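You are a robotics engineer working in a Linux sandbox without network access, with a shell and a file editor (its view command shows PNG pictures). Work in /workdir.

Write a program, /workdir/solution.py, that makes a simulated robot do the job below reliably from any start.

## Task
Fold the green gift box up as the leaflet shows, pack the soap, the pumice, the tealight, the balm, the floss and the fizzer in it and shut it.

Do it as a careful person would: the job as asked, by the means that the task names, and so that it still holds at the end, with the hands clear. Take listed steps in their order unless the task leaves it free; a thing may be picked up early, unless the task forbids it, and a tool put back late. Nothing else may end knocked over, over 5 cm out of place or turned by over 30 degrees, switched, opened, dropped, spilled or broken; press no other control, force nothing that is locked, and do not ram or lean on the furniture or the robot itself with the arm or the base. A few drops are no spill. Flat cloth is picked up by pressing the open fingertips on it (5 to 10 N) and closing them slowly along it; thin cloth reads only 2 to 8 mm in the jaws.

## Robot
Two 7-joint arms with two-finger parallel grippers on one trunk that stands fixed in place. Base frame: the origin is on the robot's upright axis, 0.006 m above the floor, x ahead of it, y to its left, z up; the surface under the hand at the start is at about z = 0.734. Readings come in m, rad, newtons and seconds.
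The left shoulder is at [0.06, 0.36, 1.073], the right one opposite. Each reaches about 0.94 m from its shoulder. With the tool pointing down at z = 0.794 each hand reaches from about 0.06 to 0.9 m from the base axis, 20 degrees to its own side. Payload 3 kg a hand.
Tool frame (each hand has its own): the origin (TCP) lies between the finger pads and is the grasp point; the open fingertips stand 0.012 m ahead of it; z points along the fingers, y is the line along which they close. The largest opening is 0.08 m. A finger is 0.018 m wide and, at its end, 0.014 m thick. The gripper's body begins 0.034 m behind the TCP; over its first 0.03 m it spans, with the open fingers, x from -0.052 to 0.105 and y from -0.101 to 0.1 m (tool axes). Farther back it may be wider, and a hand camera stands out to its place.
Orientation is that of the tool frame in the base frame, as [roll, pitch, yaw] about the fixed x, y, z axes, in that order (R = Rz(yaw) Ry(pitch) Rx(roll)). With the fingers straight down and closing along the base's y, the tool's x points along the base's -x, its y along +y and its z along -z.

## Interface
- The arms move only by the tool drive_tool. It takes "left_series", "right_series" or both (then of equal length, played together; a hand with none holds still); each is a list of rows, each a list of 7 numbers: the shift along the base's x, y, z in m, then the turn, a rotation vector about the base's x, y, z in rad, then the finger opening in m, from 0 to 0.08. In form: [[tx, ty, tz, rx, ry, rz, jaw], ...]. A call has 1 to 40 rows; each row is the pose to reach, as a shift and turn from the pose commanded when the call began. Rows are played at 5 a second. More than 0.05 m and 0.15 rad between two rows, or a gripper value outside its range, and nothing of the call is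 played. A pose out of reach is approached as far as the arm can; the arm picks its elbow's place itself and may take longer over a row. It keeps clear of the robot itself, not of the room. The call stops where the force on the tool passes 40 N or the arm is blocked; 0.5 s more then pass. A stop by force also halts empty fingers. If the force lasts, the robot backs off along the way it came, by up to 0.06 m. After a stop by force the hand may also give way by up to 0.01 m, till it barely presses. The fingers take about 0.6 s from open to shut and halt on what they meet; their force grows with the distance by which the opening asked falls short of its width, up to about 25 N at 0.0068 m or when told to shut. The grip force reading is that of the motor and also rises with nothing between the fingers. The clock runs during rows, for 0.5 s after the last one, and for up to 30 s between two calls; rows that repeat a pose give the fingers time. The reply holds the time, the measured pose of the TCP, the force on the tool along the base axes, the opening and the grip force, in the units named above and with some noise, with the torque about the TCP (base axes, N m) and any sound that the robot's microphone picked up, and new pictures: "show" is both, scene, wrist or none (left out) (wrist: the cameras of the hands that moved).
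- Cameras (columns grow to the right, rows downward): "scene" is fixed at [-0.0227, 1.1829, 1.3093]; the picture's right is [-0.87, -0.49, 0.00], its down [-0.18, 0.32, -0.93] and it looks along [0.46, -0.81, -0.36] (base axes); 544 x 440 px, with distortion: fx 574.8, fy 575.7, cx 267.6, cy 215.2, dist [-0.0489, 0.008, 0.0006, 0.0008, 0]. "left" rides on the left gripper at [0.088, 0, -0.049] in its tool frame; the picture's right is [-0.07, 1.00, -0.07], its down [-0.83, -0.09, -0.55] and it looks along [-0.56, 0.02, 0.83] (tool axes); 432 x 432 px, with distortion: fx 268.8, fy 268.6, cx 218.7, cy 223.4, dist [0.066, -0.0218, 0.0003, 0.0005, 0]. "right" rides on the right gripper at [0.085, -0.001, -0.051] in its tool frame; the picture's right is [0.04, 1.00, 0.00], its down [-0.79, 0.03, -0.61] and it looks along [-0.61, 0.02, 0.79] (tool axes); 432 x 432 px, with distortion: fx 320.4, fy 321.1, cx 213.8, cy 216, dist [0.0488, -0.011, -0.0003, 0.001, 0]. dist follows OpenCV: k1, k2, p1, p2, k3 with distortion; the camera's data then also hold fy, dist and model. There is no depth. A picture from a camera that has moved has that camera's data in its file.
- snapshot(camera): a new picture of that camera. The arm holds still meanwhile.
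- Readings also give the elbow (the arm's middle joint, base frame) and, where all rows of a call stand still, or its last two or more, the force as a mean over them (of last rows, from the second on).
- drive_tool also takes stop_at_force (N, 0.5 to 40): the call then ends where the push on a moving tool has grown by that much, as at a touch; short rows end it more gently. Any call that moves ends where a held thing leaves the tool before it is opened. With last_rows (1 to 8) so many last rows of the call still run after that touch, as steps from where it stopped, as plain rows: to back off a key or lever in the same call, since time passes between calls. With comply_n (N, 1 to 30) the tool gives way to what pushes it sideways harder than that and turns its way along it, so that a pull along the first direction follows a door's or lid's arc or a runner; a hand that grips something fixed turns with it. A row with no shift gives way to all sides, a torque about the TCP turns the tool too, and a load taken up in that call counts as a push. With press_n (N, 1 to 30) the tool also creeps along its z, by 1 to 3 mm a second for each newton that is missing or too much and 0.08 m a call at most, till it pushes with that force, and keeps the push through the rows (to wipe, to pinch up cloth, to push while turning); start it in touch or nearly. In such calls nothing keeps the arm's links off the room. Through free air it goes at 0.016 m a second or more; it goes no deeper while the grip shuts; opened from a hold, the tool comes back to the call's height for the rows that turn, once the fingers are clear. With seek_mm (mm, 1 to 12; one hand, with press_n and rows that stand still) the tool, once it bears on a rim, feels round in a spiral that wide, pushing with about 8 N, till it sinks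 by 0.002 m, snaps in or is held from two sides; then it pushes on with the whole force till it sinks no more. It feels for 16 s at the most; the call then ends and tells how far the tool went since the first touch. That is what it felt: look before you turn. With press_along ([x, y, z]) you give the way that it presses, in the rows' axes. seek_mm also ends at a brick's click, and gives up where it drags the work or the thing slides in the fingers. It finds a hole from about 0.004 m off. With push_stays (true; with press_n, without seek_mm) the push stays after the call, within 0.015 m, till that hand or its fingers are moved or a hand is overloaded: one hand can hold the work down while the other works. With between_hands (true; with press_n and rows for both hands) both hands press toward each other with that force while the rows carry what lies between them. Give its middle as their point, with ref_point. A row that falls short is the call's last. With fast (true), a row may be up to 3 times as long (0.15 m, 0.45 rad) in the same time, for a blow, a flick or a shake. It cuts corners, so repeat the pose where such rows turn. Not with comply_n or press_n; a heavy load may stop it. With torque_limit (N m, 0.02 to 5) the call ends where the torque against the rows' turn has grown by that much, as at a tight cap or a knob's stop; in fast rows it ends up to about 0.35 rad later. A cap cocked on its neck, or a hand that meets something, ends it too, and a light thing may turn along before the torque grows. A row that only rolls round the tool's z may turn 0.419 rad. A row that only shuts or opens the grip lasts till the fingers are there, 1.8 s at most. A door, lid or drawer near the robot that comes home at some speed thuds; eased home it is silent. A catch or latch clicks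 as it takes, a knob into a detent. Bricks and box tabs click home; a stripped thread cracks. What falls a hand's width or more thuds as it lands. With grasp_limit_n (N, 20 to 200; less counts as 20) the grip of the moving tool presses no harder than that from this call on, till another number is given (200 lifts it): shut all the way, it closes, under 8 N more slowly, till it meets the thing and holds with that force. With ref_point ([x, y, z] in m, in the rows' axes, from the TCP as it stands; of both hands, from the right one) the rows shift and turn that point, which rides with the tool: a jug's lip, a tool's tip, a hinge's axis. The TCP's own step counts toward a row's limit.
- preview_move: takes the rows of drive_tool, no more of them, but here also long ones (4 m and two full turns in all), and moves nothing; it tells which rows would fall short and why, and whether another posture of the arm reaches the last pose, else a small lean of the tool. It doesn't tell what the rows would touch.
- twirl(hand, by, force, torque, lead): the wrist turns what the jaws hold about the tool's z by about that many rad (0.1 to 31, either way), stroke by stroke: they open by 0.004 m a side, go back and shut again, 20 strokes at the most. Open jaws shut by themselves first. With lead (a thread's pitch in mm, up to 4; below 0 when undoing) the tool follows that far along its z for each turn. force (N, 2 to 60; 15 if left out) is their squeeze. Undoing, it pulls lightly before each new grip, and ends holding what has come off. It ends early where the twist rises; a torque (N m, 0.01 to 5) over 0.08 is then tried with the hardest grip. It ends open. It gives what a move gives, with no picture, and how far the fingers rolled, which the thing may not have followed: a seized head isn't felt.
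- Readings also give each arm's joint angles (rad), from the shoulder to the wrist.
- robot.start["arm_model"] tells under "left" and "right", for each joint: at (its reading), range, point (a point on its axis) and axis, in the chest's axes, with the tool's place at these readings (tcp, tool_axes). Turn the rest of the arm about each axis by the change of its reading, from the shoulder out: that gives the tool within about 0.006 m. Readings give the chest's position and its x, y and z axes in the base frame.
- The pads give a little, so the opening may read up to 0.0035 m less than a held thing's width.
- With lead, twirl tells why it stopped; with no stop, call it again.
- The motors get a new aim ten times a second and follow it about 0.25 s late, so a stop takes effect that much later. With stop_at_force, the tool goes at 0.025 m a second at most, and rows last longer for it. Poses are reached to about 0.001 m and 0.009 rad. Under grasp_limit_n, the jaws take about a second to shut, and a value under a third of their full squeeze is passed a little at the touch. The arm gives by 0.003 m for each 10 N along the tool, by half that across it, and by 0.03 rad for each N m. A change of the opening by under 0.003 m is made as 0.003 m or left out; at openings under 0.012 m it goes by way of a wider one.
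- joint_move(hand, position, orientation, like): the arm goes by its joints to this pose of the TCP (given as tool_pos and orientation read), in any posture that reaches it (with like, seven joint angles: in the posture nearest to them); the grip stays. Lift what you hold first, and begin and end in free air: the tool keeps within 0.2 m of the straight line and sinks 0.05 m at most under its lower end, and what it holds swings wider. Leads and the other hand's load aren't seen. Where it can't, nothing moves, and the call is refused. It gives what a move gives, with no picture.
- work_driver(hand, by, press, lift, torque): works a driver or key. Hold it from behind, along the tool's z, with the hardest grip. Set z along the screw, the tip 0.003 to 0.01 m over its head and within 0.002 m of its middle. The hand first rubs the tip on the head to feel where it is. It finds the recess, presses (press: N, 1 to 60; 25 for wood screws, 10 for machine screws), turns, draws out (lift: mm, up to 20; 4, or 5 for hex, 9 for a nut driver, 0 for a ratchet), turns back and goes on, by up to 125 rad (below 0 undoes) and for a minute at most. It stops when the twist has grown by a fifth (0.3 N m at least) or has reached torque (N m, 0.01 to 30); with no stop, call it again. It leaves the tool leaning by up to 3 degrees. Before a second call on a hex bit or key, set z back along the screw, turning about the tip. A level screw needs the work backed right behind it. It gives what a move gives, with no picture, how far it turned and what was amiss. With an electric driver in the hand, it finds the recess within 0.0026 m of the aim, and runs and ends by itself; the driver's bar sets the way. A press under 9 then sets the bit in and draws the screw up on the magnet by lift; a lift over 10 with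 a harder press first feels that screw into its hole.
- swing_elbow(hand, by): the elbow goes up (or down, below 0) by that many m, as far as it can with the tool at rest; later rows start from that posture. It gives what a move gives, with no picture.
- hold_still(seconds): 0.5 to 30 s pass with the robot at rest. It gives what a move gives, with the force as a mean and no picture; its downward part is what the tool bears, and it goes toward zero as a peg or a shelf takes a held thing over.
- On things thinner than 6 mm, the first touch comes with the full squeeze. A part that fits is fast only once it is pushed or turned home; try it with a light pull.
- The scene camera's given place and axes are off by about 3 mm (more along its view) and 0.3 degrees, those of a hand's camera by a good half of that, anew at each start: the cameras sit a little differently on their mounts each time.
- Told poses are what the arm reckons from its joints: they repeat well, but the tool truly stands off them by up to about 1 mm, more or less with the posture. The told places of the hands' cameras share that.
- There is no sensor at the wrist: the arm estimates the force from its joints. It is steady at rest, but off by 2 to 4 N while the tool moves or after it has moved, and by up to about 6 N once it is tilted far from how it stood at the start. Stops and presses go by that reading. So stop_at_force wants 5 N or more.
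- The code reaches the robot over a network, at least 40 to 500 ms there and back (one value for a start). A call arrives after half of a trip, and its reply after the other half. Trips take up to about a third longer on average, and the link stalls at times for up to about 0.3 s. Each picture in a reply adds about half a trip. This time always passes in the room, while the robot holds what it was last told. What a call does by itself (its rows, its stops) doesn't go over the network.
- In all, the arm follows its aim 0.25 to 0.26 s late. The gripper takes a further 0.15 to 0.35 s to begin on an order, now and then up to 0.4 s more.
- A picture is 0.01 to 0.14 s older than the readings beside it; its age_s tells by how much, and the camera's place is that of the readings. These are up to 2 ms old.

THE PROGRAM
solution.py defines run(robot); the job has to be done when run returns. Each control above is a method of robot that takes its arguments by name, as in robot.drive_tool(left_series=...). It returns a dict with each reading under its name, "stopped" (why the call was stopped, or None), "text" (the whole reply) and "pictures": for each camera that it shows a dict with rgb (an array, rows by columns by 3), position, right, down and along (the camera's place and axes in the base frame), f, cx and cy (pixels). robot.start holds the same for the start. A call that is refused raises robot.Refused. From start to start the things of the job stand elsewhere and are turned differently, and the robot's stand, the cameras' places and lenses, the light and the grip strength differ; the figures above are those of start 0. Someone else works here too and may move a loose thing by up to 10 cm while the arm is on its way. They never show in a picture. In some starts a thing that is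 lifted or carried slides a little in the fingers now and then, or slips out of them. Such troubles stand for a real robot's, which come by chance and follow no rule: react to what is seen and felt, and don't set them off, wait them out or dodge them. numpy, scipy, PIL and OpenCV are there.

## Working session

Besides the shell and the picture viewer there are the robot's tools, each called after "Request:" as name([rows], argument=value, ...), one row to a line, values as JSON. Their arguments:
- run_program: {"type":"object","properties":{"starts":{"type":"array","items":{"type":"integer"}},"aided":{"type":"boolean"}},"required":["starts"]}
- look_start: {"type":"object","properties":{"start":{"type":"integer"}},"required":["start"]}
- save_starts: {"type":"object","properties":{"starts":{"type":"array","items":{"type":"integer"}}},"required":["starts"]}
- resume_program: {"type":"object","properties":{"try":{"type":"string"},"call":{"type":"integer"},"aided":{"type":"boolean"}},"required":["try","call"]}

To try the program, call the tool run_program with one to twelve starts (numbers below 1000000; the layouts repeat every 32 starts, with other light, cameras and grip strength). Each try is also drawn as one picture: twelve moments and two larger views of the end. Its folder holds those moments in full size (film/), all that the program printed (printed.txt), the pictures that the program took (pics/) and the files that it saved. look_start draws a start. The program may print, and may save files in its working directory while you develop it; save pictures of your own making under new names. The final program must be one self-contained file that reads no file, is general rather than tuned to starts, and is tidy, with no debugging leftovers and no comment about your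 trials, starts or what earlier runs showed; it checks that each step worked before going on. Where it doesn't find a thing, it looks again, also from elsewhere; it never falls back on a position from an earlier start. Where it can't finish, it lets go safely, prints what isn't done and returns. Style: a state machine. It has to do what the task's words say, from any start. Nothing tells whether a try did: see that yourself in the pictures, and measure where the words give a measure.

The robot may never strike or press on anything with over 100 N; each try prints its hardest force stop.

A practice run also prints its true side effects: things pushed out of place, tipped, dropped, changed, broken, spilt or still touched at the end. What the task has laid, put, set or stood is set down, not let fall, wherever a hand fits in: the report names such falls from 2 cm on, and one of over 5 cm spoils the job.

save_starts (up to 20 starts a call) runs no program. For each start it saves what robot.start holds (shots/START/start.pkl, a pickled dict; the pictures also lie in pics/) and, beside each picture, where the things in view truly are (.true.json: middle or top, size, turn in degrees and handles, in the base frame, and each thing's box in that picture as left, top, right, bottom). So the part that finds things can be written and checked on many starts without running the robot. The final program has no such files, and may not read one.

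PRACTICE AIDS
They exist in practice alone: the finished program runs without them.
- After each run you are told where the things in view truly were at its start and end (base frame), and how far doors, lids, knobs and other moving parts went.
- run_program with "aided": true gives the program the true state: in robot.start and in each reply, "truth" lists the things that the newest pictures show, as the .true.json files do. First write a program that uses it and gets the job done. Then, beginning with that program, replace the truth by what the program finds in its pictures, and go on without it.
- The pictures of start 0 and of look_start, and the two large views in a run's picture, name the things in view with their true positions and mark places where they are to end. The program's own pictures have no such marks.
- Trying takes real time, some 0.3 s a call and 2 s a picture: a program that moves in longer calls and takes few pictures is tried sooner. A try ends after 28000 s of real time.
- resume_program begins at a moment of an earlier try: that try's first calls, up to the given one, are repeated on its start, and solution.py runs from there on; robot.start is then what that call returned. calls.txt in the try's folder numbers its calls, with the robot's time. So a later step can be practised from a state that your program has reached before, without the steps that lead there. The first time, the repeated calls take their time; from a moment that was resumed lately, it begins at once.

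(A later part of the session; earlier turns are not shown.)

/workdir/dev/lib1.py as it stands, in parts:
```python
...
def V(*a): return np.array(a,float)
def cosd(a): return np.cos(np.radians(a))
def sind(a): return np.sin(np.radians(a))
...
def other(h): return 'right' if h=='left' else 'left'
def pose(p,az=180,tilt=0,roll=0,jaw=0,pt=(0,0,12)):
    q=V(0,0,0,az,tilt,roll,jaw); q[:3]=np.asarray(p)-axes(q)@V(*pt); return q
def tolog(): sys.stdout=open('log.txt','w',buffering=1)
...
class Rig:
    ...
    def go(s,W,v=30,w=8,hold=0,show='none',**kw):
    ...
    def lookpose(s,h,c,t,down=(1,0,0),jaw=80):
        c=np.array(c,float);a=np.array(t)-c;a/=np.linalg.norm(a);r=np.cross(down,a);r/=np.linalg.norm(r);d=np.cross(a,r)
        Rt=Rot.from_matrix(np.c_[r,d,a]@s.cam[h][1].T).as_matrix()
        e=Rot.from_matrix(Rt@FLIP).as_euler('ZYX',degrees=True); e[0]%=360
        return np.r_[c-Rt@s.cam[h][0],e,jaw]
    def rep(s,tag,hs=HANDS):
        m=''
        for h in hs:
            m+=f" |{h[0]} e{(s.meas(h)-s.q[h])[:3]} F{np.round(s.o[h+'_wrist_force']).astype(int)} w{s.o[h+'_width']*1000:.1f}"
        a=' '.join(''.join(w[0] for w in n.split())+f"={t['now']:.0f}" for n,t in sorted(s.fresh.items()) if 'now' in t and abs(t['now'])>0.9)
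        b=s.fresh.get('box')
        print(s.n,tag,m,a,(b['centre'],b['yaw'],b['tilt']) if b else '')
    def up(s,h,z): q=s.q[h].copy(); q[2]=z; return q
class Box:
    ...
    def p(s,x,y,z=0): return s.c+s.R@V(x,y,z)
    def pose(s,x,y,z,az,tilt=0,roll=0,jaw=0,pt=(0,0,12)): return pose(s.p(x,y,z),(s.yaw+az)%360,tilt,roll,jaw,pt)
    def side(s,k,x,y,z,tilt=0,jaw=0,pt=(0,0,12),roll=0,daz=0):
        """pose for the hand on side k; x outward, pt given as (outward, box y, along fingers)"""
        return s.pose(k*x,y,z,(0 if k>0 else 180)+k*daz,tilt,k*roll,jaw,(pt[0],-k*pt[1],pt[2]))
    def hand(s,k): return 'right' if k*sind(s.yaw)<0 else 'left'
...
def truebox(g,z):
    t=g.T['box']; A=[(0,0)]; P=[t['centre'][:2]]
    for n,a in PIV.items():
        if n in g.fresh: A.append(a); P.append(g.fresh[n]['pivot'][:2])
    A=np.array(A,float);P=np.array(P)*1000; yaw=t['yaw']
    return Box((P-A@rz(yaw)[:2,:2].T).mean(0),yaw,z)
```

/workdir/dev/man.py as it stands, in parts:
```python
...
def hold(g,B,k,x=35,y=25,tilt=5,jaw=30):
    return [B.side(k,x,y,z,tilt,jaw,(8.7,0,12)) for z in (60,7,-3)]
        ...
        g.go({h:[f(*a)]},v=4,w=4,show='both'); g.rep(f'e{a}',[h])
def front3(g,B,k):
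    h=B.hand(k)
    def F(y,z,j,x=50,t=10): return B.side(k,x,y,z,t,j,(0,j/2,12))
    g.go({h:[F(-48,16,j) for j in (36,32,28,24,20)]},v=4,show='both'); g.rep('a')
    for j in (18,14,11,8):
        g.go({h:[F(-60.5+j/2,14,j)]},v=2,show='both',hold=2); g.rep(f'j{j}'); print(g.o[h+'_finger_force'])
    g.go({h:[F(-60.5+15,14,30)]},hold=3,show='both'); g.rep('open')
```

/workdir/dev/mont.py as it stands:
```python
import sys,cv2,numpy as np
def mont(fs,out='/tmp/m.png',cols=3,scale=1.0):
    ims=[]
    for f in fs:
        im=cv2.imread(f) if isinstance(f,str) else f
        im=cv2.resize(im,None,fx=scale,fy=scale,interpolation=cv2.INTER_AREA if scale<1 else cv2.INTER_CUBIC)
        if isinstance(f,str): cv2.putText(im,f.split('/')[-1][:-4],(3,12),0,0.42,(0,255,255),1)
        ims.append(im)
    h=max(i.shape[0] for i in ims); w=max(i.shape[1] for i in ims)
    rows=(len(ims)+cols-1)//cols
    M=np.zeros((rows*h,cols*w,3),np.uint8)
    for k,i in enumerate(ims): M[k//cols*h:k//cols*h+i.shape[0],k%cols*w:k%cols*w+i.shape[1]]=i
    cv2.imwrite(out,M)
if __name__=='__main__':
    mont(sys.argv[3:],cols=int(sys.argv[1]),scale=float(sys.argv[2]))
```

```bash
cd /workdir && python - <<'E'
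s=open('dev/man.py').read()
a=s.index('def front3')
s=s[:a]+'''def front3(g,B,k):
    h=B.hand(k); o=other(h)
    def F(y,z,j,x=0,t=0): return B.side(k,x,y,z,t,j,(0,j/2,12))
    g.go({h:g.up(h,B.c[2]+80),o:[g.up(o,B.c[2]+80),B.side(-k,160,40,90,0,80)]},v=15,show='both'); g.rep('up')
    g.go({h:[F(-20,60,60),F(-20,4.5,60)]},v=10,show='both'); g.rep('dn',[h])
    g.go({h:[F(-32,4.5,50)]},v=4,show='both'); g.rep('a',[h])
    for j in (36,28,24,20,16,12,8):
        g.go({h:[F(-65.5+max(j,10),4.5,j)]},v=3,show='both',hold=2); g.rep(f'j{j}',[h]); print(g.o[h+'_finger_force'])
    g.go({h:[F(-60.5+15,4.5,30)]},hold=3,show='both'); g.rep('open',[h])
'''
open('dev/man.py','w').write(s)
E
cat > solution.py <<'E'
import sys; sys.path.insert(0,'/workdir/dev')
from man import *
def run(robot):
    tolog()
    g=Rig(robot); B=truebox(g,742.4); print(B.c,B.yaw)
    B0=Box((495,-38.5),-91,742.4)
    g.q['left']=B0.side(-1,50,-57+25*cosd(70)+1.5*sind(70),39.5-25*sind(70)+1.5*cosd(70)+1.5,10,40,(0,20,12))
    g.q['right']=hold(g,B0,1,x=36,y=86,tilt=6,jaw=80)[2]-V(0,0,2,0,0,0,0)
    front3(g,B,-1)
E
```

```text
(no output)
```

Request:
resume_program(try="026_start2", call=77, aided=true)

```text
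start 2: the program ran to its end; ended at 215 s after 11 calls; force stops 0; side effects: gift front is still touched; picture: runs/028_start2/film.png
truly, at the start (base frame, m): green gift box middle [0.565, -0.05, 0.744], turned -91.0 degrees; soap middle [0.594, -0.245, 0.751], turned -68.0 degrees; green gift box inside top [0.567, -0.05, 0.745], turned -91.0 degrees; pumice middle [0.498, -0.224, 0.752], turned -56.0 degrees; tealight middle [0.531, -0.448, 0.751], turned 33.0 degrees; balm middle [0.578, 0.2, 0.752], turned -120.0 degrees; floss middle [0.712, 0.224, 0.751], turned -158.0 degrees; fizzer middle [0.531, 0.302, 0.752], turned -125.0 degrees; green gift box right front ear middle [0.479, -0.159, 0.744], turned to 0.0 degrees (shut 90.0, open 0.0); green gift box right side middle [0.563, -0.161, 0.744], turned to 0.0 degrees (shut 90.0, open 0.0); green gift box front wall middle [0.482, -0.049, 0.744], turned to -0.0 degrees (shut 90.0, open 0.0); green gift box wall top middle [0.459, -0.048, 0.744], turned to -0.0 degrees (shut 90.0, open 0.0); green gift box inner wall middle [0.437, -0.048, 0.744], turned to 0.0 degrees (shut 90.0, open 0.0); green gift box right back ear middle [0.645, -0.162, 0.744], turned to 0.0 degrees (shut 90.0, open 0.0); green gift box left front ear middle [0.482, 0.062, 0.744], turned to 0.0 degrees (shut 90.0, open 0.0); green gift box left side middle [0.567, 0.061, 0.744], turned to 0.0 degrees (shut 90.0, open 0.0)
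truly, at the end (base frame, m): green gift box middle [0.539, -0.036, 0.752], turned -90.0 degrees; soap middle [0.594, -0.245, 0.751], turned -68.0 degrees; green gift box inside top [0.541, -0.036, 0.754], turned -90.0 degrees; pumice middle [0.498, -0.224, 0.752], turned -56.0 degrees; balm middle [0.578, 0.2, 0.752], turned -120.0 degrees; floss middle [0.712, 0.224, 0.751], turned -158.0 degrees; fizzer middle [0.531, 0.302, 0.752], turned -125.0 degrees; green gift box wall top middle [0.436, -0.036, 0.752], turned to 53.5 degrees (shut 90.0, open 0.0); green gift box inner wall middle [0.433, -0.036, 0.774], turned to 20.9 degrees (shut 90.0, open 0.0); green gift box front wall middle [0.457, -0.036, 0.746], turned to 16.2 degrees (shut 90.0, open 0.0); green gift box right front ear middle [0.475, -0.103, 0.762], turned to 86.8 degrees (shut 90.0, open 0.0); green gift box left front ear middle [0.477, 0.032, 0.762], turned to 89.1 degrees (shut 90.0, open 0.0); green gift box right side middle [0.536, -0.127, 0.771], turned to 91.4 degrees (shut 90.0, open 0.0); green gift box right back ear middle [0.599, -0.106, 0.779], turned to 81.9 degrees (shut 90.0, open 0.0); green gift box left side middle [0.537, 0.055, 0.771], turned to 91.2 degrees (shut 90.0, open 0.0); green gift box left back ear middle [0.599, 0.033, 0.779], turned to 86.0 degrees (shut 90.0, open 0.0)
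truly, parts that move: green gift box right front ear turns from 90 (shut) to 0 (open) degrees: 0 at the start, 0 to 87.1 on the way, 86.8 at the end; green gift box right side turns from 90 (shut) to 0 (open) degrees: 0 at the start, 0 to 91.6 on the way, 91.4 at the end; green gift box front wall turns from 90 (shut) to 0 (open) degrees: -0 at the start, -0 to 90.6 on the way, 16.2 at the end; green gift box wall top turns from 90 (shut) to 0 (open) degrees: -0 at the start, -0 to 98.9 on the way, 53.5 at the end; green gift box inner wall turns from 90 (shut) to 0 (open) degrees: 0 at the start, 0 to 47.1 on the way, 20.9 at the end; green gift box right back ear turns from 90 (shut) to 0 (open) degrees: 0 at the start, 0 to 81.9 on the way, 81.9 at the end; green gift box left front ear turns from 90 (shut) to 0 (open) degrees: 0 at the start, 0 to 93.3 on the way, 89.1 at the end; green gift box left side turns from 90 (shut) to 0 (open) degrees: 0 at the start, 0 to 92 on the way, 91.2 at the end
```

```bash
cd /workdir && dev/l
```

```text
== 028_start2/
[497.  -38.2 742.4] -91.0
1 up  |l e[ 0.8 -0.1 -0.3] F[-1  1  0] w40.0 |r e[0.7 0.3 0.5] F[ 0 -1  1] w79.7 fw=52 iw=21 lbe=86 lfe=89 ls=91 rbe=82 rs=92 wt=54 ([0.497, -0.037, 0.744], -91.0, 0)
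2 dn  |l e[ 0.6 -1.   0.7] F[-1  1  3] w60.1 fw=22 iw=26 lbe=86 lfe=89 ls=91 rbe=82 rfe=87 rs=91 wt=70 ([0.523, -0.032, 0.75], -88.0, 5)
3 a  |l e[ 0.5 -0.6  1. ] F[0 0 2] w50.0 fw=21 iw=25 lbe=86 lfe=89 ls=91 rbe=82 rfe=87 rs=91 wt=62 ([0.524, -0.032, 0.751], -88.0, 7)
4 j36  |l e[ 0.4 -0.2  1. ] F[-1  0  2] w36.0 fw=20 iw=23 lbe=86 lfe=89 ls=91 rbe=82 rfe=87 rs=91 wt=62 ([0.537, -0.035, 0.751], -90.0, 6)
0.0
5 j28  |l e[ 0.5 -0.7  0.9] F[-1  1  2] w28.0 fw=20 iw=22 lbe=86 lfe=89 ls=91 rbe=82 rfe=87 rs=91 wt=56 ([0.539, -0.036, 0.751], -90.0, 7)
0.0
6 j24  |l e[ 0.9 -0.9  1.2] F[1 2 3] w24.4 fw=20 iw=21 lbe=86 lfe=89 ls=91 rbe=82 rfe=87 rs=91 wt=59 ([0.537, -0.036, 0.751], -90.0, 6)
1.9
7 j20  |l e[ 1.3 -0.6  1.8] F[0 1 5] w21.1 fw=20 iw=21 lbe=86 lfe=89 ls=91 rbe=82 rfe=87 rs=91 wt=62 ([0.536, -0.036, 0.75], -90.0, 6)
2.6
8 j16  |l e[ 1.9 -0.8  2.1] F[ 2 -1  4] w17.8 fw=20 iw=21 lbe=86 lfe=89 ls=91 rbe=82 rfe=87 rs=91 wt=71 ([0.536, -0.036, 0.75], -90.0, 6)
6.8
9 j12  |l e[ 0.9 -0.9  3. ] F[-2  1  7] w14.1 fw=20 iw=21 lbe=86 lfe=89 ls=91 rbe=82 rs=91 wt=76 ([0.534, -0.036, 0.75], -90.0, 6)
9.0
10 j8  |l e[ 0.8 -1.3  3.4] F[-2  2  7] w11.9 fw=19 iw=21 lbe=86 lfe=89 ls=91 rbe=82 rs=91 wt=79 ([0.535, -0.037, 0.749], -90.0, 4)
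14.5
11 open  |l e[ 0.2 -0.6  0.8] F[ 0 -1  2] w30.0 fw=16 iw=21 lbe=86 lfe=89 ls=91 rbe=82 rfe=87 rs=91 wt=54 ([0.539, -0.036, 0.752], -90.0, 8)
```

```bash
cd /workdir && python - <<'E'
s=open('dev/man.py').read()
a=s.index('def front3')
s=s[:a]+'''def front3(g,B,k):
    h=B.hand(k); o=other(h)
    def F(y,z,j,x=50,t=8): return B.side(k,x,y,z,t,j,(0,j/2,12))
    g.go({h:[F(-42,10,40),F(-40,4.5,40)]},v=4,show='both'); g.rep('dn',[h])
    for j in (32,28,24,20,16,12,8):
        g.go({h:[F(min(-40,-65.5+max(j,10)),4.5,j)]},v=3,show='both',hold=2); g.rep(f'j{j}',[h]); print(g.o[h+'_finger_force'])
    g.go({h:[F(-60.5+15,4.5,30)]},hold=3,show='both'); g.rep('open',[h])
'''
open('dev/man.py','w').write(s)
E
```

```text
(no output)
```

Request:
resume_program(try="026_start2", call=77, aided=true)

```text
start 2: the program crashed; ended at 204 s after 8 calls; force stops 1, the hardest at 40 N; side effects: gift is still touched; gift inner is still touched; picture: runs/029_start2/film.png
truly, at the start (base frame, m): green gift box middle [0.565, -0.05, 0.744], turned -91.0 degrees; soap middle [0.594, -0.245, 0.751], turned -68.0 degrees; green gift box inside top [0.567, -0.05, 0.745], turned -91.0 degrees; pumice middle [0.498, -0.224, 0.752], turned -56.0 degrees; tealight middle [0.531, -0.448, 0.751], turned 33.0 degrees; balm middle [0.578, 0.2, 0.752], turned -120.0 degrees; floss middle [0.712, 0.224, 0.751], turned -158.0 degrees; fizzer middle [0.531, 0.302, 0.752], turned -125.0 degrees; green gift box right front ear middle [0.479, -0.159, 0.744], turned to 0.0 degrees (shut 90.0, open 0.0); green gift box right side middle [0.563, -0.161, 0.744], turned to 0.0 degrees (shut 90.0, open 0.0); green gift box front wall middle [0.482, -0.049, 0.744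], turned to -0.0 degrees (shut 90.0, open 0.0); green gift box wall top middle [0.459, -0.048, 0.744], turned to -0.0 degrees (shut 90.0, open 0.0); green gift box inner wall middle [0.437, -0.048, 0.744], turned to 0.0 degrees (shut 90.0, open 0.0); green gift box right back ear middle [0.645, -0.162, 0.744], turned to 0.0 degrees (shut 90.0, open 0.0); green gift box left front ear middle [0.482, 0.062, 0.744], turned to 0.0 degrees (shut 90.0, open 0.0); green gift box left side middle [0.567, 0.061, 0.744], turned to 0.0 degrees (shut 90.0, open 0.0)
truly, at the end (base frame, m): green gift box middle [0.499, -0.039, 0.744], turned -91.0 degrees; green gift box inside top [0.501, -0.039, 0.745], turned -91.0 degrees; balm middle [0.578, 0.2, 0.752], turned -120.0 degrees; floss middle [0.712, 0.224, 0.751], turned -158.0 degrees; fizzer middle [0.531, 0.302, 0.752], turned -125.0 degrees; green gift box left front ear middle [0.439, 0.029, 0.762], turned to 89.5 degrees (shut 90.0, open 0.0); green gift box back wall middle [0.583, -0.04, 0.744], turned to -0.0 degrees (shut 90.0, open 0.0); green gift box right back ear middle [0.562, -0.109, 0.762], turned to 81.9 degrees (shut 90.0, open 0.0); green gift box front wall middle [0.435, -0.038, 0.763], turned to 89.5 degrees (shut 90.0, open 0.0); green gift box inner wall middle [0.442, -0.038, 0.765], turned to 106.6 degrees (shut 90.0, open 0.0); green gift box wall top middle [0.438, -0.038, 0.783], turned to 70.3 degrees (shut 90.0, open 0.0); green gift box left side middle [0.5, 0.052, 0.763], turned to 91.3 degrees (shut 90.0, open 0.0); green gift box lid middle [0.661, -0.041, 0.744], turned to 0.0 degrees (shut 90.0, open 0.0); green gift box right side middle [0.498, -0.13, 0.763], turned to 91.6 degrees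 (shut 90.0, open 0.0); green gift box right lid wing middle [0.662, -0.142, 0.744], turned to 0.0 degrees (shut 90.0, open 0.0); green gift box left lid wing middle [0.664, 0.06, 0.744], turned to 0.0 degrees (shut 90.0, open 0.0)
truly, parts that move: green gift box right front ear turns from 90 (shut) to 0 (open) degrees: 0 at the start, 0 to 0 on the way, 0 at the end; green gift box right side turns from 90 (shut) to 0 (open) degrees: 0 at the start, 0 to 91.6 on the way, 91.6 at the end; green gift box front wall turns from 90 (shut) to 0 (open) degrees: -0 at the start, -0 to 90.6 on the way, 89.5 at the end; green gift box wall top turns from 90 (shut) to 0 (open) degrees: -0 at the start, -0 to 98.9 on the way, 70.3 at the end; green gift box inner wall turns from 90 (shut) to 0 (open) degrees: 0 at the start, 0 to 106.6 on the way, 106.6 at the end; green gift box right back ear turns from 90 (shut) to 0 (open) degrees: 0 at the start, 0 to 81.9 on the way, 81.9 at the end; green gift box left front ear turns from 90 (shut) to 0 (open) degrees: 0 at the start, 0 to 93.3 on the way, 89.5 at the end; green gift box left side turns from 90 (shut) to 0 (open) degrees: 0 at the start, 0 to 92 on the way, 91.3 at the end
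Traceback (most recent call last):
  File "solution.py", line 9, in run
    front3(g,B,-1)
    ~~~~~~^^^^^^^^
  File "/workdir/dev/man.py", line 64, in front3
    g.go({h:[F(min(-40,-65.5+max(j,10)),4.5,j)]},v=3,show='both',hold=2); g.rep(f'j{j}',[h]); print(g.o[h+'_finger_force'])
    ~~~~^^^^^^^^^^^^^^^^^^^^^^^^^^^^^^^^^^^^^^^^^^^^^^^^^^^^^^^^^^^^^^^^
  File "/workdir/dev/lib1.py", line 61, in go
    s.r.snapshot(camera='scene'); raise Stop('stop')
                                  ^^^^^^^^^^^^^^^^^^
lib1.Stop: stop
```

```bash
cd /workdir && dev/l
```

```text
== 029_start2/
[497.  -38.2 742.4] -91.0
1 dn  |l e[ 2.4 -0.6  1.7] F[2 2 5] w40.2 fw=90 iw=50 lfe=92 ls=92 rbe=82 rs=92 wt=99 ([0.497, -0.038, 0.744], -91.0, 0)
2 j32  |l e[ 1.6 -0.2  0.4] F[2 0 1] w32.6 fw=88 iw=52 lbe=86 lfe=90 ls=92 rbe=82 rs=92 wt=98 ([0.497, -0.038, 0.744], -91.0, 0)
2.0
3 j28  |l e[-0.  -0.2 -0.2] F[-2  3  0] w28.6 fw=88 iw=53 lfe=90 ls=92 rbe=82 rs=92 wt=98 ([0.496, -0.038, 0.744], -91.0, 0)
4.0
4 j24  |l e[-0.9 -0.3 -0.2] F[-4  3  0] w25.3 fw=88 iw=58 lfe=90 ls=92 rbe=82 rs=92 wt=98 ([0.497, -0.038, 0.744], -91.0, 0)
7.1
5 j20  |l e[ 0.4 -0.3  0.6] F[0 1 0] w23.2 fw=88 iw=68 lfe=90 ls=91 rbe=82 rs=92 wt=91 ([0.497, -0.038, 0.744], -91.0, 0)
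15.0
6 j16  |l e[ 0.5 -0.7  1. ] F[-2  0  1] w19.5 fw=89 iw=83 lfe=90 ls=91 rbe=82 rs=92 wt=81 ([0.497, -0.039, 0.744], -91.0, 1)
17.2
   STOPPED 7 stopped in row 3 (right hand): the force on the tool passed its limit at 40 N (the readings are from after the stop); the commanded pose is now the measured one
```

```bash
cd /workdir && python - <<'E'
s=open('dev/man.py').read()
a=s.index('def front3')
s=s[:a]+'''def front3(g,B,k):
    h=B.hand(k); o=other(h)
    def F(y,z,j,x=50,t=8): return B.side(k,x,y,z,t,j,(0,j/2,12))
    g.go({h:[F(-42,10,40),F(-40,4.5,40)]+[F(-40,4.5,j) for j in (36,32,28,25)]},v=4,hold=1,show='both'); g.rep('dn',[h])
    g.go({o:g.up(o,B.c[2]+70)},v=15,show='both'); g.rep('free',[h])
    for j in (20,16,12,6):
        g.go({h:[F(-65.5+max(j,10)-(2 if j<10 else 0),4.5,j)]},v=3,show='both',hold=2); g.rep(f'j{j}',[h]); print(g.o[h+'_finger_force'])
    g.go({h:[F(-60.5+15,4.5,30)]},hold=3,show='both'); g.rep('open',[h])
    g.go({h:[F(-60.5+15,70,30)]},hold=3,show='both'); g.rep('up',[h])
'''
open('dev/man.py','w').write(s)
E
```

```text
(no output)
```

Request:
resume_program(try="026_start2", call=77, aided=true)

```text
start 2: the program ran to its end; ended at 209 s after 8 calls; force stops 0; side effects: none; picture: runs/030_start2/film.png
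truly, at the start (base frame, m): green gift box middle [0.565, -0.05, 0.744], turned -91.0 degrees; soap middle [0.594, -0.245, 0.751], turned -68.0 degrees; green gift box inside top [0.567, -0.05, 0.745], turned -91.0 degrees; pumice middle [0.498, -0.224, 0.752], turned -56.0 degrees; tealight middle [0.531, -0.448, 0.751], turned 33.0 degrees; balm middle [0.578, 0.2, 0.752], turned -120.0 degrees; floss middle [0.712, 0.224, 0.751], turned -158.0 degrees; fizzer middle [0.531, 0.302, 0.752], turned -125.0 degrees; green gift box right front ear middle [0.479, -0.159, 0.744], turned to 0.0 degrees (shut 90.0, open 0.0); green gift box right side middle [0.563, -0.161, 0.744], turned to 0.0 degrees (shut 90.0, open 0.0); green gift box front wall middle [0.482, -0.049, 0.744], turned to -0.0 degrees (shut 90.0, open 0.0); green gift box wall top middle [0.459, -0.048, 0.744], turned to -0.0 degrees (shut 90.0, open 0.0); green gift box inner wall middle [0.437, -0.048, 0.744], turned to 0.0 degrees (shut 90.0, open 0.0); green gift box right back ear middle [0.645, -0.162, 0.744], turned to 0.0 degrees (shut 90.0, open 0.0); green gift box left front ear middle [0.482, 0.062, 0.744], turned to 0.0 degrees (shut 90.0, open 0.0); green gift box left side middle [0.567, 0.061, 0.744], turned to 0.0 degrees (shut 90.0, open 0.0)
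truly, at the end (base frame, m): green gift box middle [0.499, -0.038, 0.744], turned -90.0 degrees; soap middle [0.594, -0.245, 0.751], turned -68.0 degrees; green gift box inside top [0.501, -0.038, 0.745], turned -90.0 degrees; pumice middle [0.498, -0.224, 0.752], turned -56.0 degrees; balm middle [0.578, 0.2, 0.752], turned -120.0 degrees; floss middle [0.712, 0.224, 0.751], turned -158.0 degrees; fizzer middle [0.531, 0.302, 0.752], turned -125.0 degrees; green gift box left front ear middle [0.438, 0.03, 0.762], turned to 89.5 degrees (shut 90.0, open 0.0); green gift box wall top middle [0.438, -0.037, 0.783], turned to 70.3 degrees (shut 90.0, open 0.0); green gift box right back ear middle [0.562, -0.108, 0.762], turned to 81.9 degrees (shut 90.0, open 0.0); green gift box back wall middle [0.582, -0.038, 0.744], turned to -0.1 degrees (shut 90.0, open 0.0); green gift box inner wall middle [0.442, -0.038, 0.765], turned to 107.5 degrees (shut 90.0, open 0.0); green gift box front wall middle [0.435, -0.037, 0.763], turned to 89.6 degrees (shut 90.0, open 0.0); green gift box left side middle [0.499, 0.053, 0.763], turned to 91.4 degrees (shut 90.0, open 0.0); green gift box lid middle [0.66, -0.039, 0.744], turned to -0.0 degrees (shut 90.0, open 0.0); green gift box left back ear middle [0.561, 0.031, 0.762], turned to 86.0 degrees (shut 90.0, open 0.0)
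truly, parts that move: green gift box right front ear turns from 90 (shut) to 0 (open) degrees: 0 at the start, 0 to 0 on the way, 0 at the end; green gift box right side turns from 90 (shut) to 0 (open) degrees: 0 at the start, 0 to 91.6 on the way, 91.6 at the end; green gift box front wall turns from 90 (shut) to 0 (open) degrees: -0 at the start, -0 to 90.6 on the way, 89.6 at the end; green gift box wall top turns from 90 (shut) to 0 (open) degrees: -0 at the start, -0 to 98.9 on the way, 70.3 at the end; green gift box inner wall turns from 90 (shut) to 0 (open) degrees: 0 at the start, 0 to 109.4 on the way, 107.5 at the end; green gift box right back ear turns from 90 (shut) to 0 (open) degrees: 0 at the start, 0 to 81.9 on the way, 81.9 at the end; green gift box left front ear turns from 90 (shut) to 0 (open) degrees: 0 at the start, 0 to 93.3 on the way, 89.5 at the end; green gift box left side turns from 90 (shut) to 0 (open) degrees: 0 at the start, 0 to 92 on the way, 91.4 at the end
```

```bash
cd /workdir && dev/l
```

```text
== 030_start2/
[497.  -38.2 742.4] -91.0
1 dn  |l e[-1.5  0.1  0.7] F[-8  1  5] w26.5 fw=89 iw=56 lfe=90 ls=92 rbe=82 rs=92 wt=98 ([0.497, -0.038, 0.744], -91.0, 0)
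2 free  |l e[ 1.1 -0.4  0.5] F[-1 -1  2] w25.6 fw=89 iw=57 lbe=86 lfe=90 ls=92 rbe=82 rs=92 wt=98 ([0.5, -0.038, 0.744], -91.0, 0)
3 j20  |l e[ 1.  -0.9  0.3] F[-2 -2  3] w23.2 fw=88 iw=66 lbe=86 lfe=90 ls=92 rbe=82 rs=92 wt=93 ([0.498, -0.039, 0.744], -90.0, 0)
14.4
4 j16  |l e[ 0.3 -0.4  0.4] F[-3 -1  4] w18.2 fw=89 iw=88 lbe=86 lfe=90 ls=91 rbe=82 rs=92 wt=79 ([0.498, -0.038, 0.744], -90.0, 0)
12.2
5 j12  |l e[ 0.1 -1.2  0.4] F[-2 -1  4] w13.4 fw=89 iw=102 lbe=86 lfe=90 ls=91 rbe=82 rs=92 wt=71 ([0.498, -0.039, 0.744], -90.0, 0)
5.4
6 j6  |l e[ 1.  -0.3  0.6] F[-2  0  5] w9.2 fw=90 iw=109 lbe=86 lfe=90 ls=91 rbe=82 rs=92 wt=71 ([0.5, -0.038, 0.744], -90.0, 0)
16.5
7 open  |l e[ 1.1 -0.3  0.6] F[-1 -1  1] w30.2 fw=90 iw=108 lbe=86 lfe=90 ls=91 rbe=82 rs=92 wt=70 ([0.499, -0.038, 0.744], -90.0, 0)
8 up  |l e[ 0.2 -0.9 -0.4] F[-2  0  0] w30.2 fw=90 iw=108 lbe=86 lfe=90 ls=91 rbe=82 wt=70 ([0.499, -0.038, 0.744], -90.0, 0)
```

```bash
cd /workdir && cat >> dev/man.py <<'E'
def front4(g,B,k):
    h=B.hand(k)
    def P(z): return B.side(k,0,-59.5,z,0,0,(0,7,12))
    g.go({h:[P(60),P(48)]},v=15,hold=2)
    for z in (42,40,38,36,34,32):
        g.go({h:P(z)},v=2,hold=2,show='both'); g.rep(f'p{z}',[h])
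    g.go({h:P(70)},v=10,show='both'); g.rep('up',[h])
E
cat > solution.py <<'E'
import sys; sys.path.insert(0,'/workdir/dev')
from man import *
def run(robot):
    tolog()
    g=Rig(robot); B=truebox(g,742.4); print(B.c,B.yaw)
    front4(g,B,-1)
E
tail -2 runs/030_start2/calls.txt
```

```text
84 206.5 s drive_tool
85 208.5 s drive_tool
```

Request:
resume_program(try="030_start2", call=85, aided=true)

```text
start 2: the program crashed; ended at 210 s after 2 calls; force stops 0; side effects: none; picture: runs/031_start2/film.png
truly, at the start (base frame, m): green gift box middle [0.565, -0.05, 0.744], turned -91.0 degrees; soap middle [0.594, -0.245, 0.751], turned -68.0 degrees; green gift box inside top [0.567, -0.05, 0.745], turned -91.0 degrees; pumice middle [0.498, -0.224, 0.752], turned -56.0 degrees; tealight middle [0.531, -0.448, 0.751], turned 33.0 degrees; balm middle [0.578, 0.2, 0.752], turned -120.0 degrees; floss middle [0.712, 0.224, 0.751], turned -158.0 degrees; fizzer middle [0.531, 0.302, 0.752], turned -125.0 degrees; green gift box right front ear middle [0.479, -0.159, 0.744], turned to 0.0 degrees (shut 90.0, open 0.0); green gift box right side middle [0.563, -0.161, 0.744], turned to 0.0 degrees (shut 90.0, open 0.0); green gift box front wall middle [0.482, -0.049, 0.744], turned to -0.0 degrees (shut 90.0, open 0.0); green gift box wall top middle [0.459, -0.048, 0.744], turned to -0.0 degrees (shut 90.0, open 0.0); green gift box inner wall middle [0.437, -0.048, 0.744], turned to 0.0 degrees (shut 90.0, open 0.0); green gift box right back ear middle [0.645, -0.162, 0.744], turned to 0.0 degrees (shut 90.0, open 0.0); green gift box left front ear middle [0.482, 0.062, 0.744], turned to 0.0 degrees (shut 90.0, open 0.0); green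 gift box left side middle [0.567, 0.061, 0.744], turned to 0.0 degrees (shut 90.0, open 0.0)
truly, at the end (base frame, m): green gift box middle [0.499, -0.038, 0.744], turned -90.0 degrees; soap middle [0.594, -0.245, 0.751], turned -68.0 degrees; green gift box inside top [0.501, -0.038, 0.745], turned -90.0 degrees; pumice middle [0.498, -0.224, 0.752], turned -56.0 degrees; balm middle [0.578, 0.2, 0.752], turned -120.0 degrees; floss middle [0.712, 0.224, 0.751], turned -158.0 degrees; fizzer middle [0.531, 0.302, 0.752], turned -125.0 degrees; green gift box wall top middle [0.438, -0.037, 0.783], turned to 70.3 degrees (shut 90.0, open 0.0); green gift box left front ear middle [0.438, 0.03, 0.762], turned to 89.5 degrees (shut 90.0, open 0.0); green gift box inner wall middle [0.442, -0.038, 0.765], turned to 107.5 degrees (shut 90.0, open 0.0); green gift box right back ear middle [0.562, -0.108, 0.762], turned to 81.9 degrees (shut 90.0, open 0.0); green gift box front wall middle [0.435, -0.037, 0.763], turned to 89.6 degrees (shut 90.0, open 0.0); green gift box back wall middle [0.582, -0.038, 0.744], turned to -0.1 degrees (shut 90.0, open 0.0); green gift box left side middle [0.499, 0.053, 0.763], turned to 91.4 degrees (shut 90.0, open 0.0); green gift box lid middle [0.66, -0.039, 0.744], turned to -0.0 degrees (shut 90.0, open 0.0); green gift box left back ear middle [0.561, 0.031, 0.762], turned to 86.0 degrees (shut 90.0, open 0.0)
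truly, parts that move: green gift box right front ear turns from 90 (shut) to 0 (open) degrees: 0 at the start, 0 to 0 on the way, 0 at the end; green gift box right side turns from 90 (shut) to 0 (open) degrees: 0 at the start, 0 to 91.6 on the way, 91.6 at the end; green gift box front wall turns from 90 (shut) to 0 (open) degrees: -0 at the start, -0 to 90.6 on the way, 89.6 at the end; green gift box wall top turns from 90 (shut) to 0 (open) degrees: -0 at the start, -0 to 98.9 on the way, 70.3 at the end; green gift box inner wall turns from 90 (shut) to 0 (open) degrees: 0 at the start, 0 to 109.4 on the way, 107.5 at the end; green gift box right back ear turns from 90 (shut) to 0 (open) degrees: 0 at the start, 0 to 81.9 on the way, 81.9 at the end; green gift box left front ear turns from 90 (shut) to 0 (open) degrees: 0 at the start, 0 to 93.3 on the way, 89.5 at the end; green gift box left side turns from 90 (shut) to 0 (open) degrees: 0 at the start, 0 to 92 on the way, 91.4 at the end
Traceback (most recent call last):
  File "solution.py", line 6, in run
    front4(g,B,-1)
    ~~~~~~^^^^^^^^
  File "/workdir/dev/man.py", line 71, in front4
    g.go({h:[P(60),P(48)]},v=15,hold=2)
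    ~~~~^^^^^^^^^^^^^^^^^^^^^^^^^^^^^^^
  File "/workdir/dev/lib1.py", line 56, in go
    if 'out of reach' in o['text']: s.r.snapshot(camera='scene'); raise Stop('reach')
                                                                  ^^^^^^^^^^^^^^^^^^^
lib1.Stop: reach
```

```bash
cd /workdir && dev/l
```

```text
== 031_start2/
[498.8 -37.6 742.4] -90.0
   TEXT 1 ['left hand out of reach, approached as far as the arm can: row 2 (row 2: the arm would meet the other arm; short by 0.011 m and 0.035 rad)']
```

```bash
cd /workdir && sed -i 's/    g.go({h:\[P(60),P(48)\]},v=15,hold=2)/    g.go({other(h):B.side(-k,160,40,90,0,80)}); g.go({h:[P(60),P(48)]},v=15,hold=2)/' dev/man.py
```

```text
(no output)
```

Request:
resume_program(try="030_start2", call=85, aided=true)

```text
start 2: the program ran to its end; ended at 223 s after 9 calls; force stops 0; side effects: none; picture: runs/032_start2/film.png
truly, at the start (base frame, m): green gift box middle [0.565, -0.05, 0.744], turned -91.0 degrees; soap middle [0.594, -0.245, 0.751], turned -68.0 degrees; green gift box inside top [0.567, -0.05, 0.745], turned -91.0 degrees; pumice middle [0.498, -0.224, 0.752], turned -56.0 degrees; tealight middle [0.531, -0.448, 0.751], turned 33.0 degrees; balm middle [0.578, 0.2, 0.752], turned -120.0 degrees; floss middle [0.712, 0.224, 0.751], turned -158.0 degrees; fizzer middle [0.531, 0.302, 0.752], turned -125.0 degrees; green gift box right front ear middle [0.479, -0.159, 0.744], turned to 0.0 degrees (shut 90.0, open 0.0); green gift box right side middle [0.563, -0.161, 0.744], turned to 0.0 degrees (shut 90.0, open 0.0); green gift box front wall middle [0.482, -0.049, 0.744], turned to -0.0 degrees (shut 90.0, open 0.0); green gift box wall top middle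 [0.459, -0.048, 0.744], turned to -0.0 degrees (shut 90.0, open 0.0); green gift box inner wall middle [0.437, -0.048, 0.744], turned to 0.0 degrees (shut 90.0, open 0.0); green gift box right back ear middle [0.645, -0.162, 0.744], turned to 0.0 degrees (shut 90.0, open 0.0); green gift box left front ear middle [0.482, 0.062, 0.744], turned to 0.0 degrees (shut 90.0, open 0.0); green gift box left side middle [0.567, 0.061, 0.744], turned to 0.0 degrees (shut 90.0, open 0.0)
truly, at the end (base frame, m): green gift box middle [0.499, -0.038, 0.744], turned -90.0 degrees; soap middle [0.594, -0.245, 0.751], turned -68.0 degrees; green gift box inside top [0.501, -0.038, 0.745], turned -90.0 degrees; pumice middle [0.498, -0.224, 0.752], turned -56.0 degrees; balm middle [0.578, 0.2, 0.752], turned -120.0 degrees; floss middle [0.712, 0.224, 0.751], turned -158.0 degrees; fizzer middle [0.531, 0.302, 0.752], turned -125.0 degrees; green gift box wall top middle [0.438, -0.037, 0.783], turned to 70.6 degrees (shut 90.0, open 0.0); green gift box inner wall middle [0.442, -0.037, 0.765], turned to 106.9 degrees (shut 90.0, open 0.0); green gift box front wall middle [0.435, -0.037, 0.763], turned to 89.5 degrees (shut 90.0, open 0.0); green gift box left front ear middle [0.438, 0.03, 0.762], turned to 89.5 degrees (shut 90.0, open 0.0); green gift box right side middle [0.498, -0.129, 0.763], turned to 91.6 degrees (shut 90.0, open 0.0); green gift box right back ear middle [0.562, -0.108, 0.762], turned to 81.9 degrees (shut 90.0, open 0.0); green gift box left side middle [0.499, 0.053, 0.763], turned to 91.3 degrees (shut 90.0, open 0.0); green gift box left back ear middle [0.561, 0.031, 0.762], turned to 86.0 degrees (shut 90.0, open 0.0); green gift box right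 lid wing middle [0.662, -0.14, 0.744], turned to 0.0 degrees (shut 90.0, open 0.0)
truly, parts that move: green gift box right front ear turns from 90 (shut) to 0 (open) degrees: 0 at the start, 0 to 0 on the way, 0 at the end; green gift box right side turns from 90 (shut) to 0 (open) degrees: 0 at the start, 0 to 91.6 on the way, 91.6 at the end; green gift box front wall turns from 90 (shut) to 0 (open) degrees: -0 at the start, -0 to 89.6 on the way, 89.5 at the end; green gift box wall top turns from 90 (shut) to 0 (open) degrees: -0 at the start, -0 to 70.8 on the way, 70.6 at the end; green gift box inner wall turns from 90 (shut) to 0 (open) degrees: 0 at the start, 0 to 107.5 on the way, 106.9 at the end; green gift box right back ear turns from 90 (shut) to 0 (open) degrees: 0 at the start, 0 to 81.9 on the way, 81.9 at the end; green gift box left front ear turns from 90 (shut) to 0 (open) degrees: 0 at the start, 0 to 89.5 on the way, 89.5 at the end; green gift box left side turns from 90 (shut) to 0 (open) degrees: 0 at the start, 0 to 91.4 on the way, 91.3 at the end
```

```bash
cd /workdir && dev/l
```

```text
== 032_start2/
[499.  -37.6 742.4] -90.0
3 p42  |l e[0.  0.5 0.7] F[-1  0  1] w0.0 fw=90 iw=108 lbe=86 lfe=90 ls=91 rbe=82 rs=92 wt=70 ([0.499, -0.038, 0.744], -90.0, 0)
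4 p40  |l e[0.4 0.4 1.8] F[0 1 4] w0.0 fw=90 iw=108 lbe=86 lfe=90 ls=91 rbe=82 rs=92 wt=70 ([0.499, -0.038, 0.744], -90.0, 0)
5 p38  |l e[0.2 0.1 2.9] F[-1  3  7] w0.0 fw=90 iw=107 lbe=86 lfe=90 ls=91 rbe=82 rs=92 wt=70 ([0.499, -0.038, 0.744], -90.0, 0)
6 p36  |l e[0.3 0.  4.5] F[-3  4 11] w0.0 fw=90 iw=107 lbe=86 lfe=90 ls=91 rbe=82 rs=92 wt=71 ([0.499, -0.038, 0.744], -90.0, 0)
7 p34  |l e[0.5 0.3 6.3] F[-4  5 16] w0.0 fw=90 iw=107 lbe=86 lfe=90 ls=91 rbe=82 rs=92 wt=71 ([0.499, -0.038, 0.744], -90.0, 0)
8 p32  |l e[0.5 0.3 8.1] F[-5  7 21] w0.0 fw=90 iw=107 lbe=86 lfe=90 ls=91 rbe=82 rs=92 wt=71 ([0.499, -0.038, 0.744], -90.0, 0)
9 up  |l e[ 0.1  0.6 -0.1] F[-1  0 -2] w0.0 fw=90 iw=107 lbe=86 lfe=90 ls=91 rbe=82 rs=92 wt=71 ([0.499, -0.038, 0.744], -90.0, 0)
```

```bash
cd /workdir && cat > solution.py <<'E'
import sys; sys.path.insert(0,'/workdir/dev')
from man import *
def run(robot):
    tolog()
    g=Rig(robot); B=truebox(g,742.4); print(B.c,B.yaw); k=-1; h='left'
    def F(y,z,j,x=0,t=0): return B.side(k,x,y,z,t,j,(0,j/2,12))
    g.go({'right':B.side(1,220,40,120,0,80)})
    def look():
        g.go({h:[g.up(h,B.c[2]+110),g.lookpose(h,B.p(-30,20,110),B.p(-30,-57,0),(1,0,0))]},show='wrist'); print(g.q[h])
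        g.go({h:[g.up(h,B.c[2]+110),F(-45,100,30)]})
    look()
    g.go({h:[F(-45,5,30)]},v=15)
    for j in (14,6,10,11,12):
        g.go({h:[F(-60.5+j/2,5,j)]},v=3,show='both',hold=2); g.rep(f'j{j}',[h]); print(g.o[h+'_finger_force'])
    g.go({h:[F(-45,5,30),F(-45,60,30)]},v=15)
E
```

```text
(no output)
```

Request:
resume_program(try="030_start2", call=85, aided=true)

```text
start 2: the program crashed; ended at 214 s after 3 calls; force stops 1, the hardest at 55 N; side effects: gift roll is still touched; picture: runs/033_start2/film.png
truly, at the start (base frame, m): green gift box middle [0.565, -0.05, 0.744], turned -91.0 degrees; soap middle [0.594, -0.245, 0.751], turned -68.0 degrees; green gift box inside top [0.567, -0.05, 0.745], turned -91.0 degrees; pumice middle [0.498, -0.224, 0.752], turned -56.0 degrees; tealight middle [0.531, -0.448, 0.751], turned 33.0 degrees; balm middle [0.578, 0.2, 0.752], turned -120.0 degrees; floss middle [0.712, 0.224, 0.751], turned -158.0 degrees; fizzer middle [0.531, 0.302, 0.752], turned -125.0 degrees; green gift box right front ear middle [0.479, -0.159, 0.744], turned to 0.0 degrees (shut 90.0, open 0.0); green gift box right side middle [0.563, -0.161, 0.744], turned to 0.0 degrees (shut 90.0, open 0.0); green gift box front wall middle [0.482, -0.049, 0.744], turned to -0.0 degrees (shut 90.0, open 0.0); green gift box wall top middle [0.459, -0.048, 0.744], turned to -0.0 degrees (shut 90.0, open 0.0); green gift box inner wall middle [0.437, -0.048, 0.744], turned to 0.0 degrees (shut 90.0, open 0.0); green gift box right back ear middle [0.645, -0.162, 0.744], turned to 0.0 degrees (shut 90.0, open 0.0); green gift box left front ear middle [0.482, 0.062, 0.744], turned to 0.0 degrees (shut 90.0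, open 0.0); green gift box left side middle [0.567, 0.061, 0.744], turned to 0.0 degrees (shut 90.0, open 0.0)
truly, at the end (base frame, m): green gift box middle [0.53, -0.037, 0.744], turned -76.0 degrees; soap middle [0.594, -0.245, 0.751], turned -68.0 degrees; green gift box inside top [0.532, -0.037, 0.745], turned -76.0 degrees; pumice middle [0.498, -0.224, 0.752], turned -56.0 degrees; balm middle [0.578, 0.2, 0.752], turned -120.0 degrees; floss middle [0.712, 0.224, 0.751], turned -158.0 degrees; fizzer middle [0.531, 0.302, 0.752], turned -125.0 degrees; green gift box wall top middle [0.47, -0.052, 0.783], turned to 70.6 degrees (shut 90.0, open 0.0); green gift box left front ear middle [0.454, 0.015, 0.763], turned to 89.5 degrees (shut 90.0, open 0.0); green gift box inner wall middle [0.474, -0.051, 0.765], turned to 107.1 degrees (shut 90.0, open 0.0); green gift box front wall middle [0.467, -0.052, 0.763], turned to 89.5 degrees (shut 90.0, open 0.0); green gift box left side middle [0.508, 0.053, 0.763], turned to 87.7 degrees (shut 90.0, open 0.0); green gift box left back ear middle [0.574, 0.046, 0.763], turned to 86.0 degrees (shut 90.0, open 0.0); green gift box right front ear middle [0.487, -0.117, 0.762], turned to 89.5 degrees (shut 90.0, open 0.0); green gift box back wall middle [0.611, -0.018, 0.744], turned to -0.1 degrees (shut 90.0, open 0.0); green gift box right side middle [0.551, -0.126, 0.763], turned to 91.6 degrees (shut 90.0, open 0.0)
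truly, parts that move: green gift box right front ear turns from 90 (shut) to 0 (open) degrees: 0 at the start, 0 to 89.5 on the way, 89.5 at the end; green gift box right side turns from 90 (shut) to 0 (open) degrees: 0 at the start, 0 to 91.6 on the way, 91.6 at the end; green gift box front wall turns from 90 (shut) to 0 (open) degrees: -0 at the start, -0 to 89.6 on the way, 89.5 at the end; green gift box wall top turns from 90 (shut) to 0 (open) degrees: -0 at the start, -0 to 70.6 on the way, 70.6 at the end; green gift box inner wall turns from 90 (shut) to 0 (open) degrees: 0 at the start, 0 to 107.5 on the way, 107.1 at the end; green gift box right back ear turns from 90 (shut) to 0 (open) degrees: 0 at the start, 0 to 81.9 on the way, 81.9 at the end; green gift box left front ear turns from 90 (shut) to 0 (open) degrees: 0 at the start, 0 to 89.5 on the way, 89.5 at the end; green gift box left side turns from 90 (shut) to 0 (open) degrees: 0 at the start, 0 to 91.4 on the way, 87.7 at the end
Traceback (most recent call last):
  File "solution.py", line 11, in run
    look()
    ~~~~^^
  File "solution.py", line 9, in look
    g.go({h:[g.up(h,B.c[2]+110),g.lookpose(h,B.p(-30,20,110),B.p(-30,-57,0),(1,0,0))]},show='wrist'); print(g.q[h])
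    ~~~~^^^^^^^^^^^^^^^^^^^^^^^^^^^^^^^^^^^^^^^^^^^^^^^^^^^^^^^^^^^^^^^^^^^^^^^^^^^^^^^^^^^^^^^^^^^^
  File "/workdir/dev/lib1.py", line 61, in go
    s.r.snapshot(camera='scene'); raise Stop('stop')
                                  ^^^^^^^^^^^^^^^^^^
lib1.Stop: stop
```

```bash
cd /workdir && dev/l; ls runs/033_start2/pics | grep png
```

```text
== 033_start2/
[499.  -37.6 742.4] -90.0
   STOPPED 2 stopped in row 13 (left hand): the force on the tool passed its limit at 55 N (the readings are from after the stop); the commanded pose is now the measured one
116_left.png
116_scene.png
118_left.png
119_scene.png
```

```bash
cd /workdir && cat > solution.py <<'E'
import sys; sys.path.insert(0,'/workdir/dev')
from man import *
def run(robot):
    tolog()
    g=Rig(robot); B=truebox(g,742.4); print(B.c,B.yaw); k=-1; h='left'
    def F(y,z,j,x=0,t=0): return B.side(k,x,y,z,t,j,(0,j/2,12))
    g.go({'right':B.side(1,220,40,120,0,80)})
    def look():
        g.go({h:[g.up(h,B.c[2]+80),B.pose(-10,-60,52,125,0,0,80)]},show='wrist'); print(g.q[h])
        g.go({h:[F(-45,70,30)]})
    look()
    g.go({h:[F(-45,5,30)]},v=15)
    for j in (14,6,10,13):
        g.go({h:[F(-60.5+j/2,5,j)]},v=3,show='both',hold=2); g.rep(f'j{j}',[h]); print(g.o[h+'_finger_force'])
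    g.go({h:[F(-45,5,30),F(-45,60,30)]},v=15)
E
```

```text
(no output)
```

Request:
resume_program(try="030_start2", call=85, aided=true)

```text
start 2: the program ran to its end; ended at 225 s after 9 calls; force stops 0; side effects: none; picture: runs/034_start2/film.png
truly, at the start (base frame, m): green gift box middle [0.565, -0.05, 0.744], turned -91.0 degrees; soap middle [0.594, -0.245, 0.751], turned -68.0 degrees; green gift box inside top [0.567, -0.05, 0.745], turned -91.0 degrees; pumice middle [0.498, -0.224, 0.752], turned -56.0 degrees; tealight middle [0.531, -0.448, 0.751], turned 33.0 degrees; balm middle [0.578, 0.2, 0.752], turned -120.0 degrees; floss middle [0.712, 0.224, 0.751], turned -158.0 degrees; fizzer middle [0.531, 0.302, 0.752], turned -125.0 degrees; green gift box right front ear middle [0.479, -0.159, 0.744], turned to 0.0 degrees (shut 90.0, open 0.0); green gift box right side middle [0.563, -0.161, 0.744], turned to 0.0 degrees (shut 90.0, open 0.0); green gift box front wall middle [0.482, -0.049, 0.744], turned to -0.0 degrees (shut 90.0, open 0.0); green gift box wall top middle [0.459, -0.048, 0.744], turned to -0.0 degrees (shut 90.0, open 0.0); green gift box inner wall middle [0.437, -0.048, 0.744], turned to 0.0 degrees (shut 90.0, open 0.0); green gift box right back ear middle [0.645, -0.162, 0.744], turned to 0.0 degrees (shut 90.0, open 0.0); green gift box left front ear middle [0.482, 0.062, 0.744], turned to 0.0 degrees (shut 90.0, open 0.0); green gift box left side middle [0.567, 0.061, 0.744], turned to 0.0 degrees (shut 90.0, open 0.0)
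truly, at the end (base frame, m): green gift box middle [0.5, -0.037, 0.744], turned -90.0 degrees; soap middle [0.594, -0.245, 0.751], turned -68.0 degrees; green gift box inside top [0.502, -0.037, 0.745], turned -90.0 degrees; pumice middle [0.498, -0.224, 0.752], turned -56.0 degrees; balm middle [0.578, 0.2, 0.752], turned -120.0 degrees; floss middle [0.712, 0.224, 0.751], turned -158.0 degrees; fizzer middle [0.531, 0.302, 0.752], turned -125.0 degrees; green gift box wall top middle [0.439, -0.038, 0.783], turned to 70.6 degrees (shut 90.0, open 0.0); green gift box inner wall middle [0.443, -0.038, 0.765], turned to 106.9 degrees (shut 90.0, open 0.0); green gift box front wall middle [0.436, -0.038, 0.763], turned to 89.5 degrees (shut 90.0, open 0.0); green gift box left front ear middle [0.439, 0.03, 0.762], turned to 89.5 degrees (shut 90.0, open 0.0); green gift box left side middle [0.5, 0.054, 0.763], turned to 91.3 degrees (shut 90.0, open 0.0); green gift box right side middle [0.501, -0.128, 0.763], turned to 91.6 degrees (shut 90.0, open 0.0); green gift box left back ear middle [0.562, 0.033, 0.762], turned to 86.0 degrees (shut 90.0, open 0.0); green gift box right back ear middle [0.564, -0.106, 0.762], turned to 81.9 degrees (shut 90.0, open 0.0); green gift box back wall middle [0.583, -0.037, 0.744], turned to 0.0 degrees (shut 90.0, open 0.0)
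truly, parts that move: green gift box right front ear turns from 90 (shut) to 0 (open) degrees: 0 at the start, 0 to 0 on the way, 0 at the end; green gift box right side turns from 90 (shut) to 0 (open) degrees: 0 at the start, 0 to 91.6 on the way, 91.6 at the end; green gift box front wall turns from 90 (shut) to 0 (open) degrees: -0 at the start, -0 to 90 on the way, 89.5 at the end; green gift box wall top turns from 90 (shut) to 0 (open) degrees: -0 at the start, -0 to 70.7 on the way, 70.6 at the end; green gift box inner wall turns from 90 (shut) to 0 (open) degrees: 0 at the start, 0 to 109.4 on the way, 106.9 at the end; green gift box right back ear turns from 90 (shut) to 0 (open) degrees: 0 at the start, 0 to 81.9 on the way, 81.9 at the end; green gift box left front ear turns from 90 (shut) to 0 (open) degrees: 0 at the start, 0 to 89.5 on the way, 89.5 at the end; green gift box left side turns from 90 (shut) to 0 (open) degrees: 0 at the start, 0 to 91.4 on the way, 91.3 at the end
```

```bash
cd /workdir && dev/l; ls runs/034_start2/pics | grep png; python dev/mont.py 1 2 $(ls runs/034_start2/pics/*left.png | sed -n 2p)
```

```text
== 034_start2/
[499.  -37.6 742.4] -90.0
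[439.  -27.6 806.4  35.    0.    0.   80. ]
5 j14  |l e[ 0.3 -0.3  0. ] F[-1 -1  1] w13.6 fw=90 iw=108 lbe=86 lfe=90 ls=91 rbe=82 rs=92 wt=70 ([0.5, -0.038, 0.744], -90.0, 0)
0.0
6 j6  |l e[ 0.3 -0.3  0. ] F[-1  0  1] w9.2 fw=90 iw=109 lbe=86 lfe=90 ls=91 rbe=82 rs=92 wt=71 ([0.501, -0.037, 0.744], -90.0, 0)
16.1
7 j10  |l e[ 0.3 -0.4  0.1] F[-1  0  1] w10.5 fw=90 iw=107 lbe=86 lfe=90 ls=91 rbe=82 rs=92 wt=71 ([0.5, -0.037, 0.744], -90.0, 0)
4.1
8 j13  |l e[ 0.3 -0.4  0.1] F[-1  0  0] w13.4 fw=90 iw=107 lbe=86 lfe=90 ls=91 rbe=82 rs=92 wt=71 ([0.5, -0.037, 0.744], -90.0, 0)
0.2
116_left.png
116_scene.png
118_left.png
121_left.png
121_scene.png
122_left.png
122_scene.png
123_left.png
123_scene.png
124_left.png
124_scene.png
```

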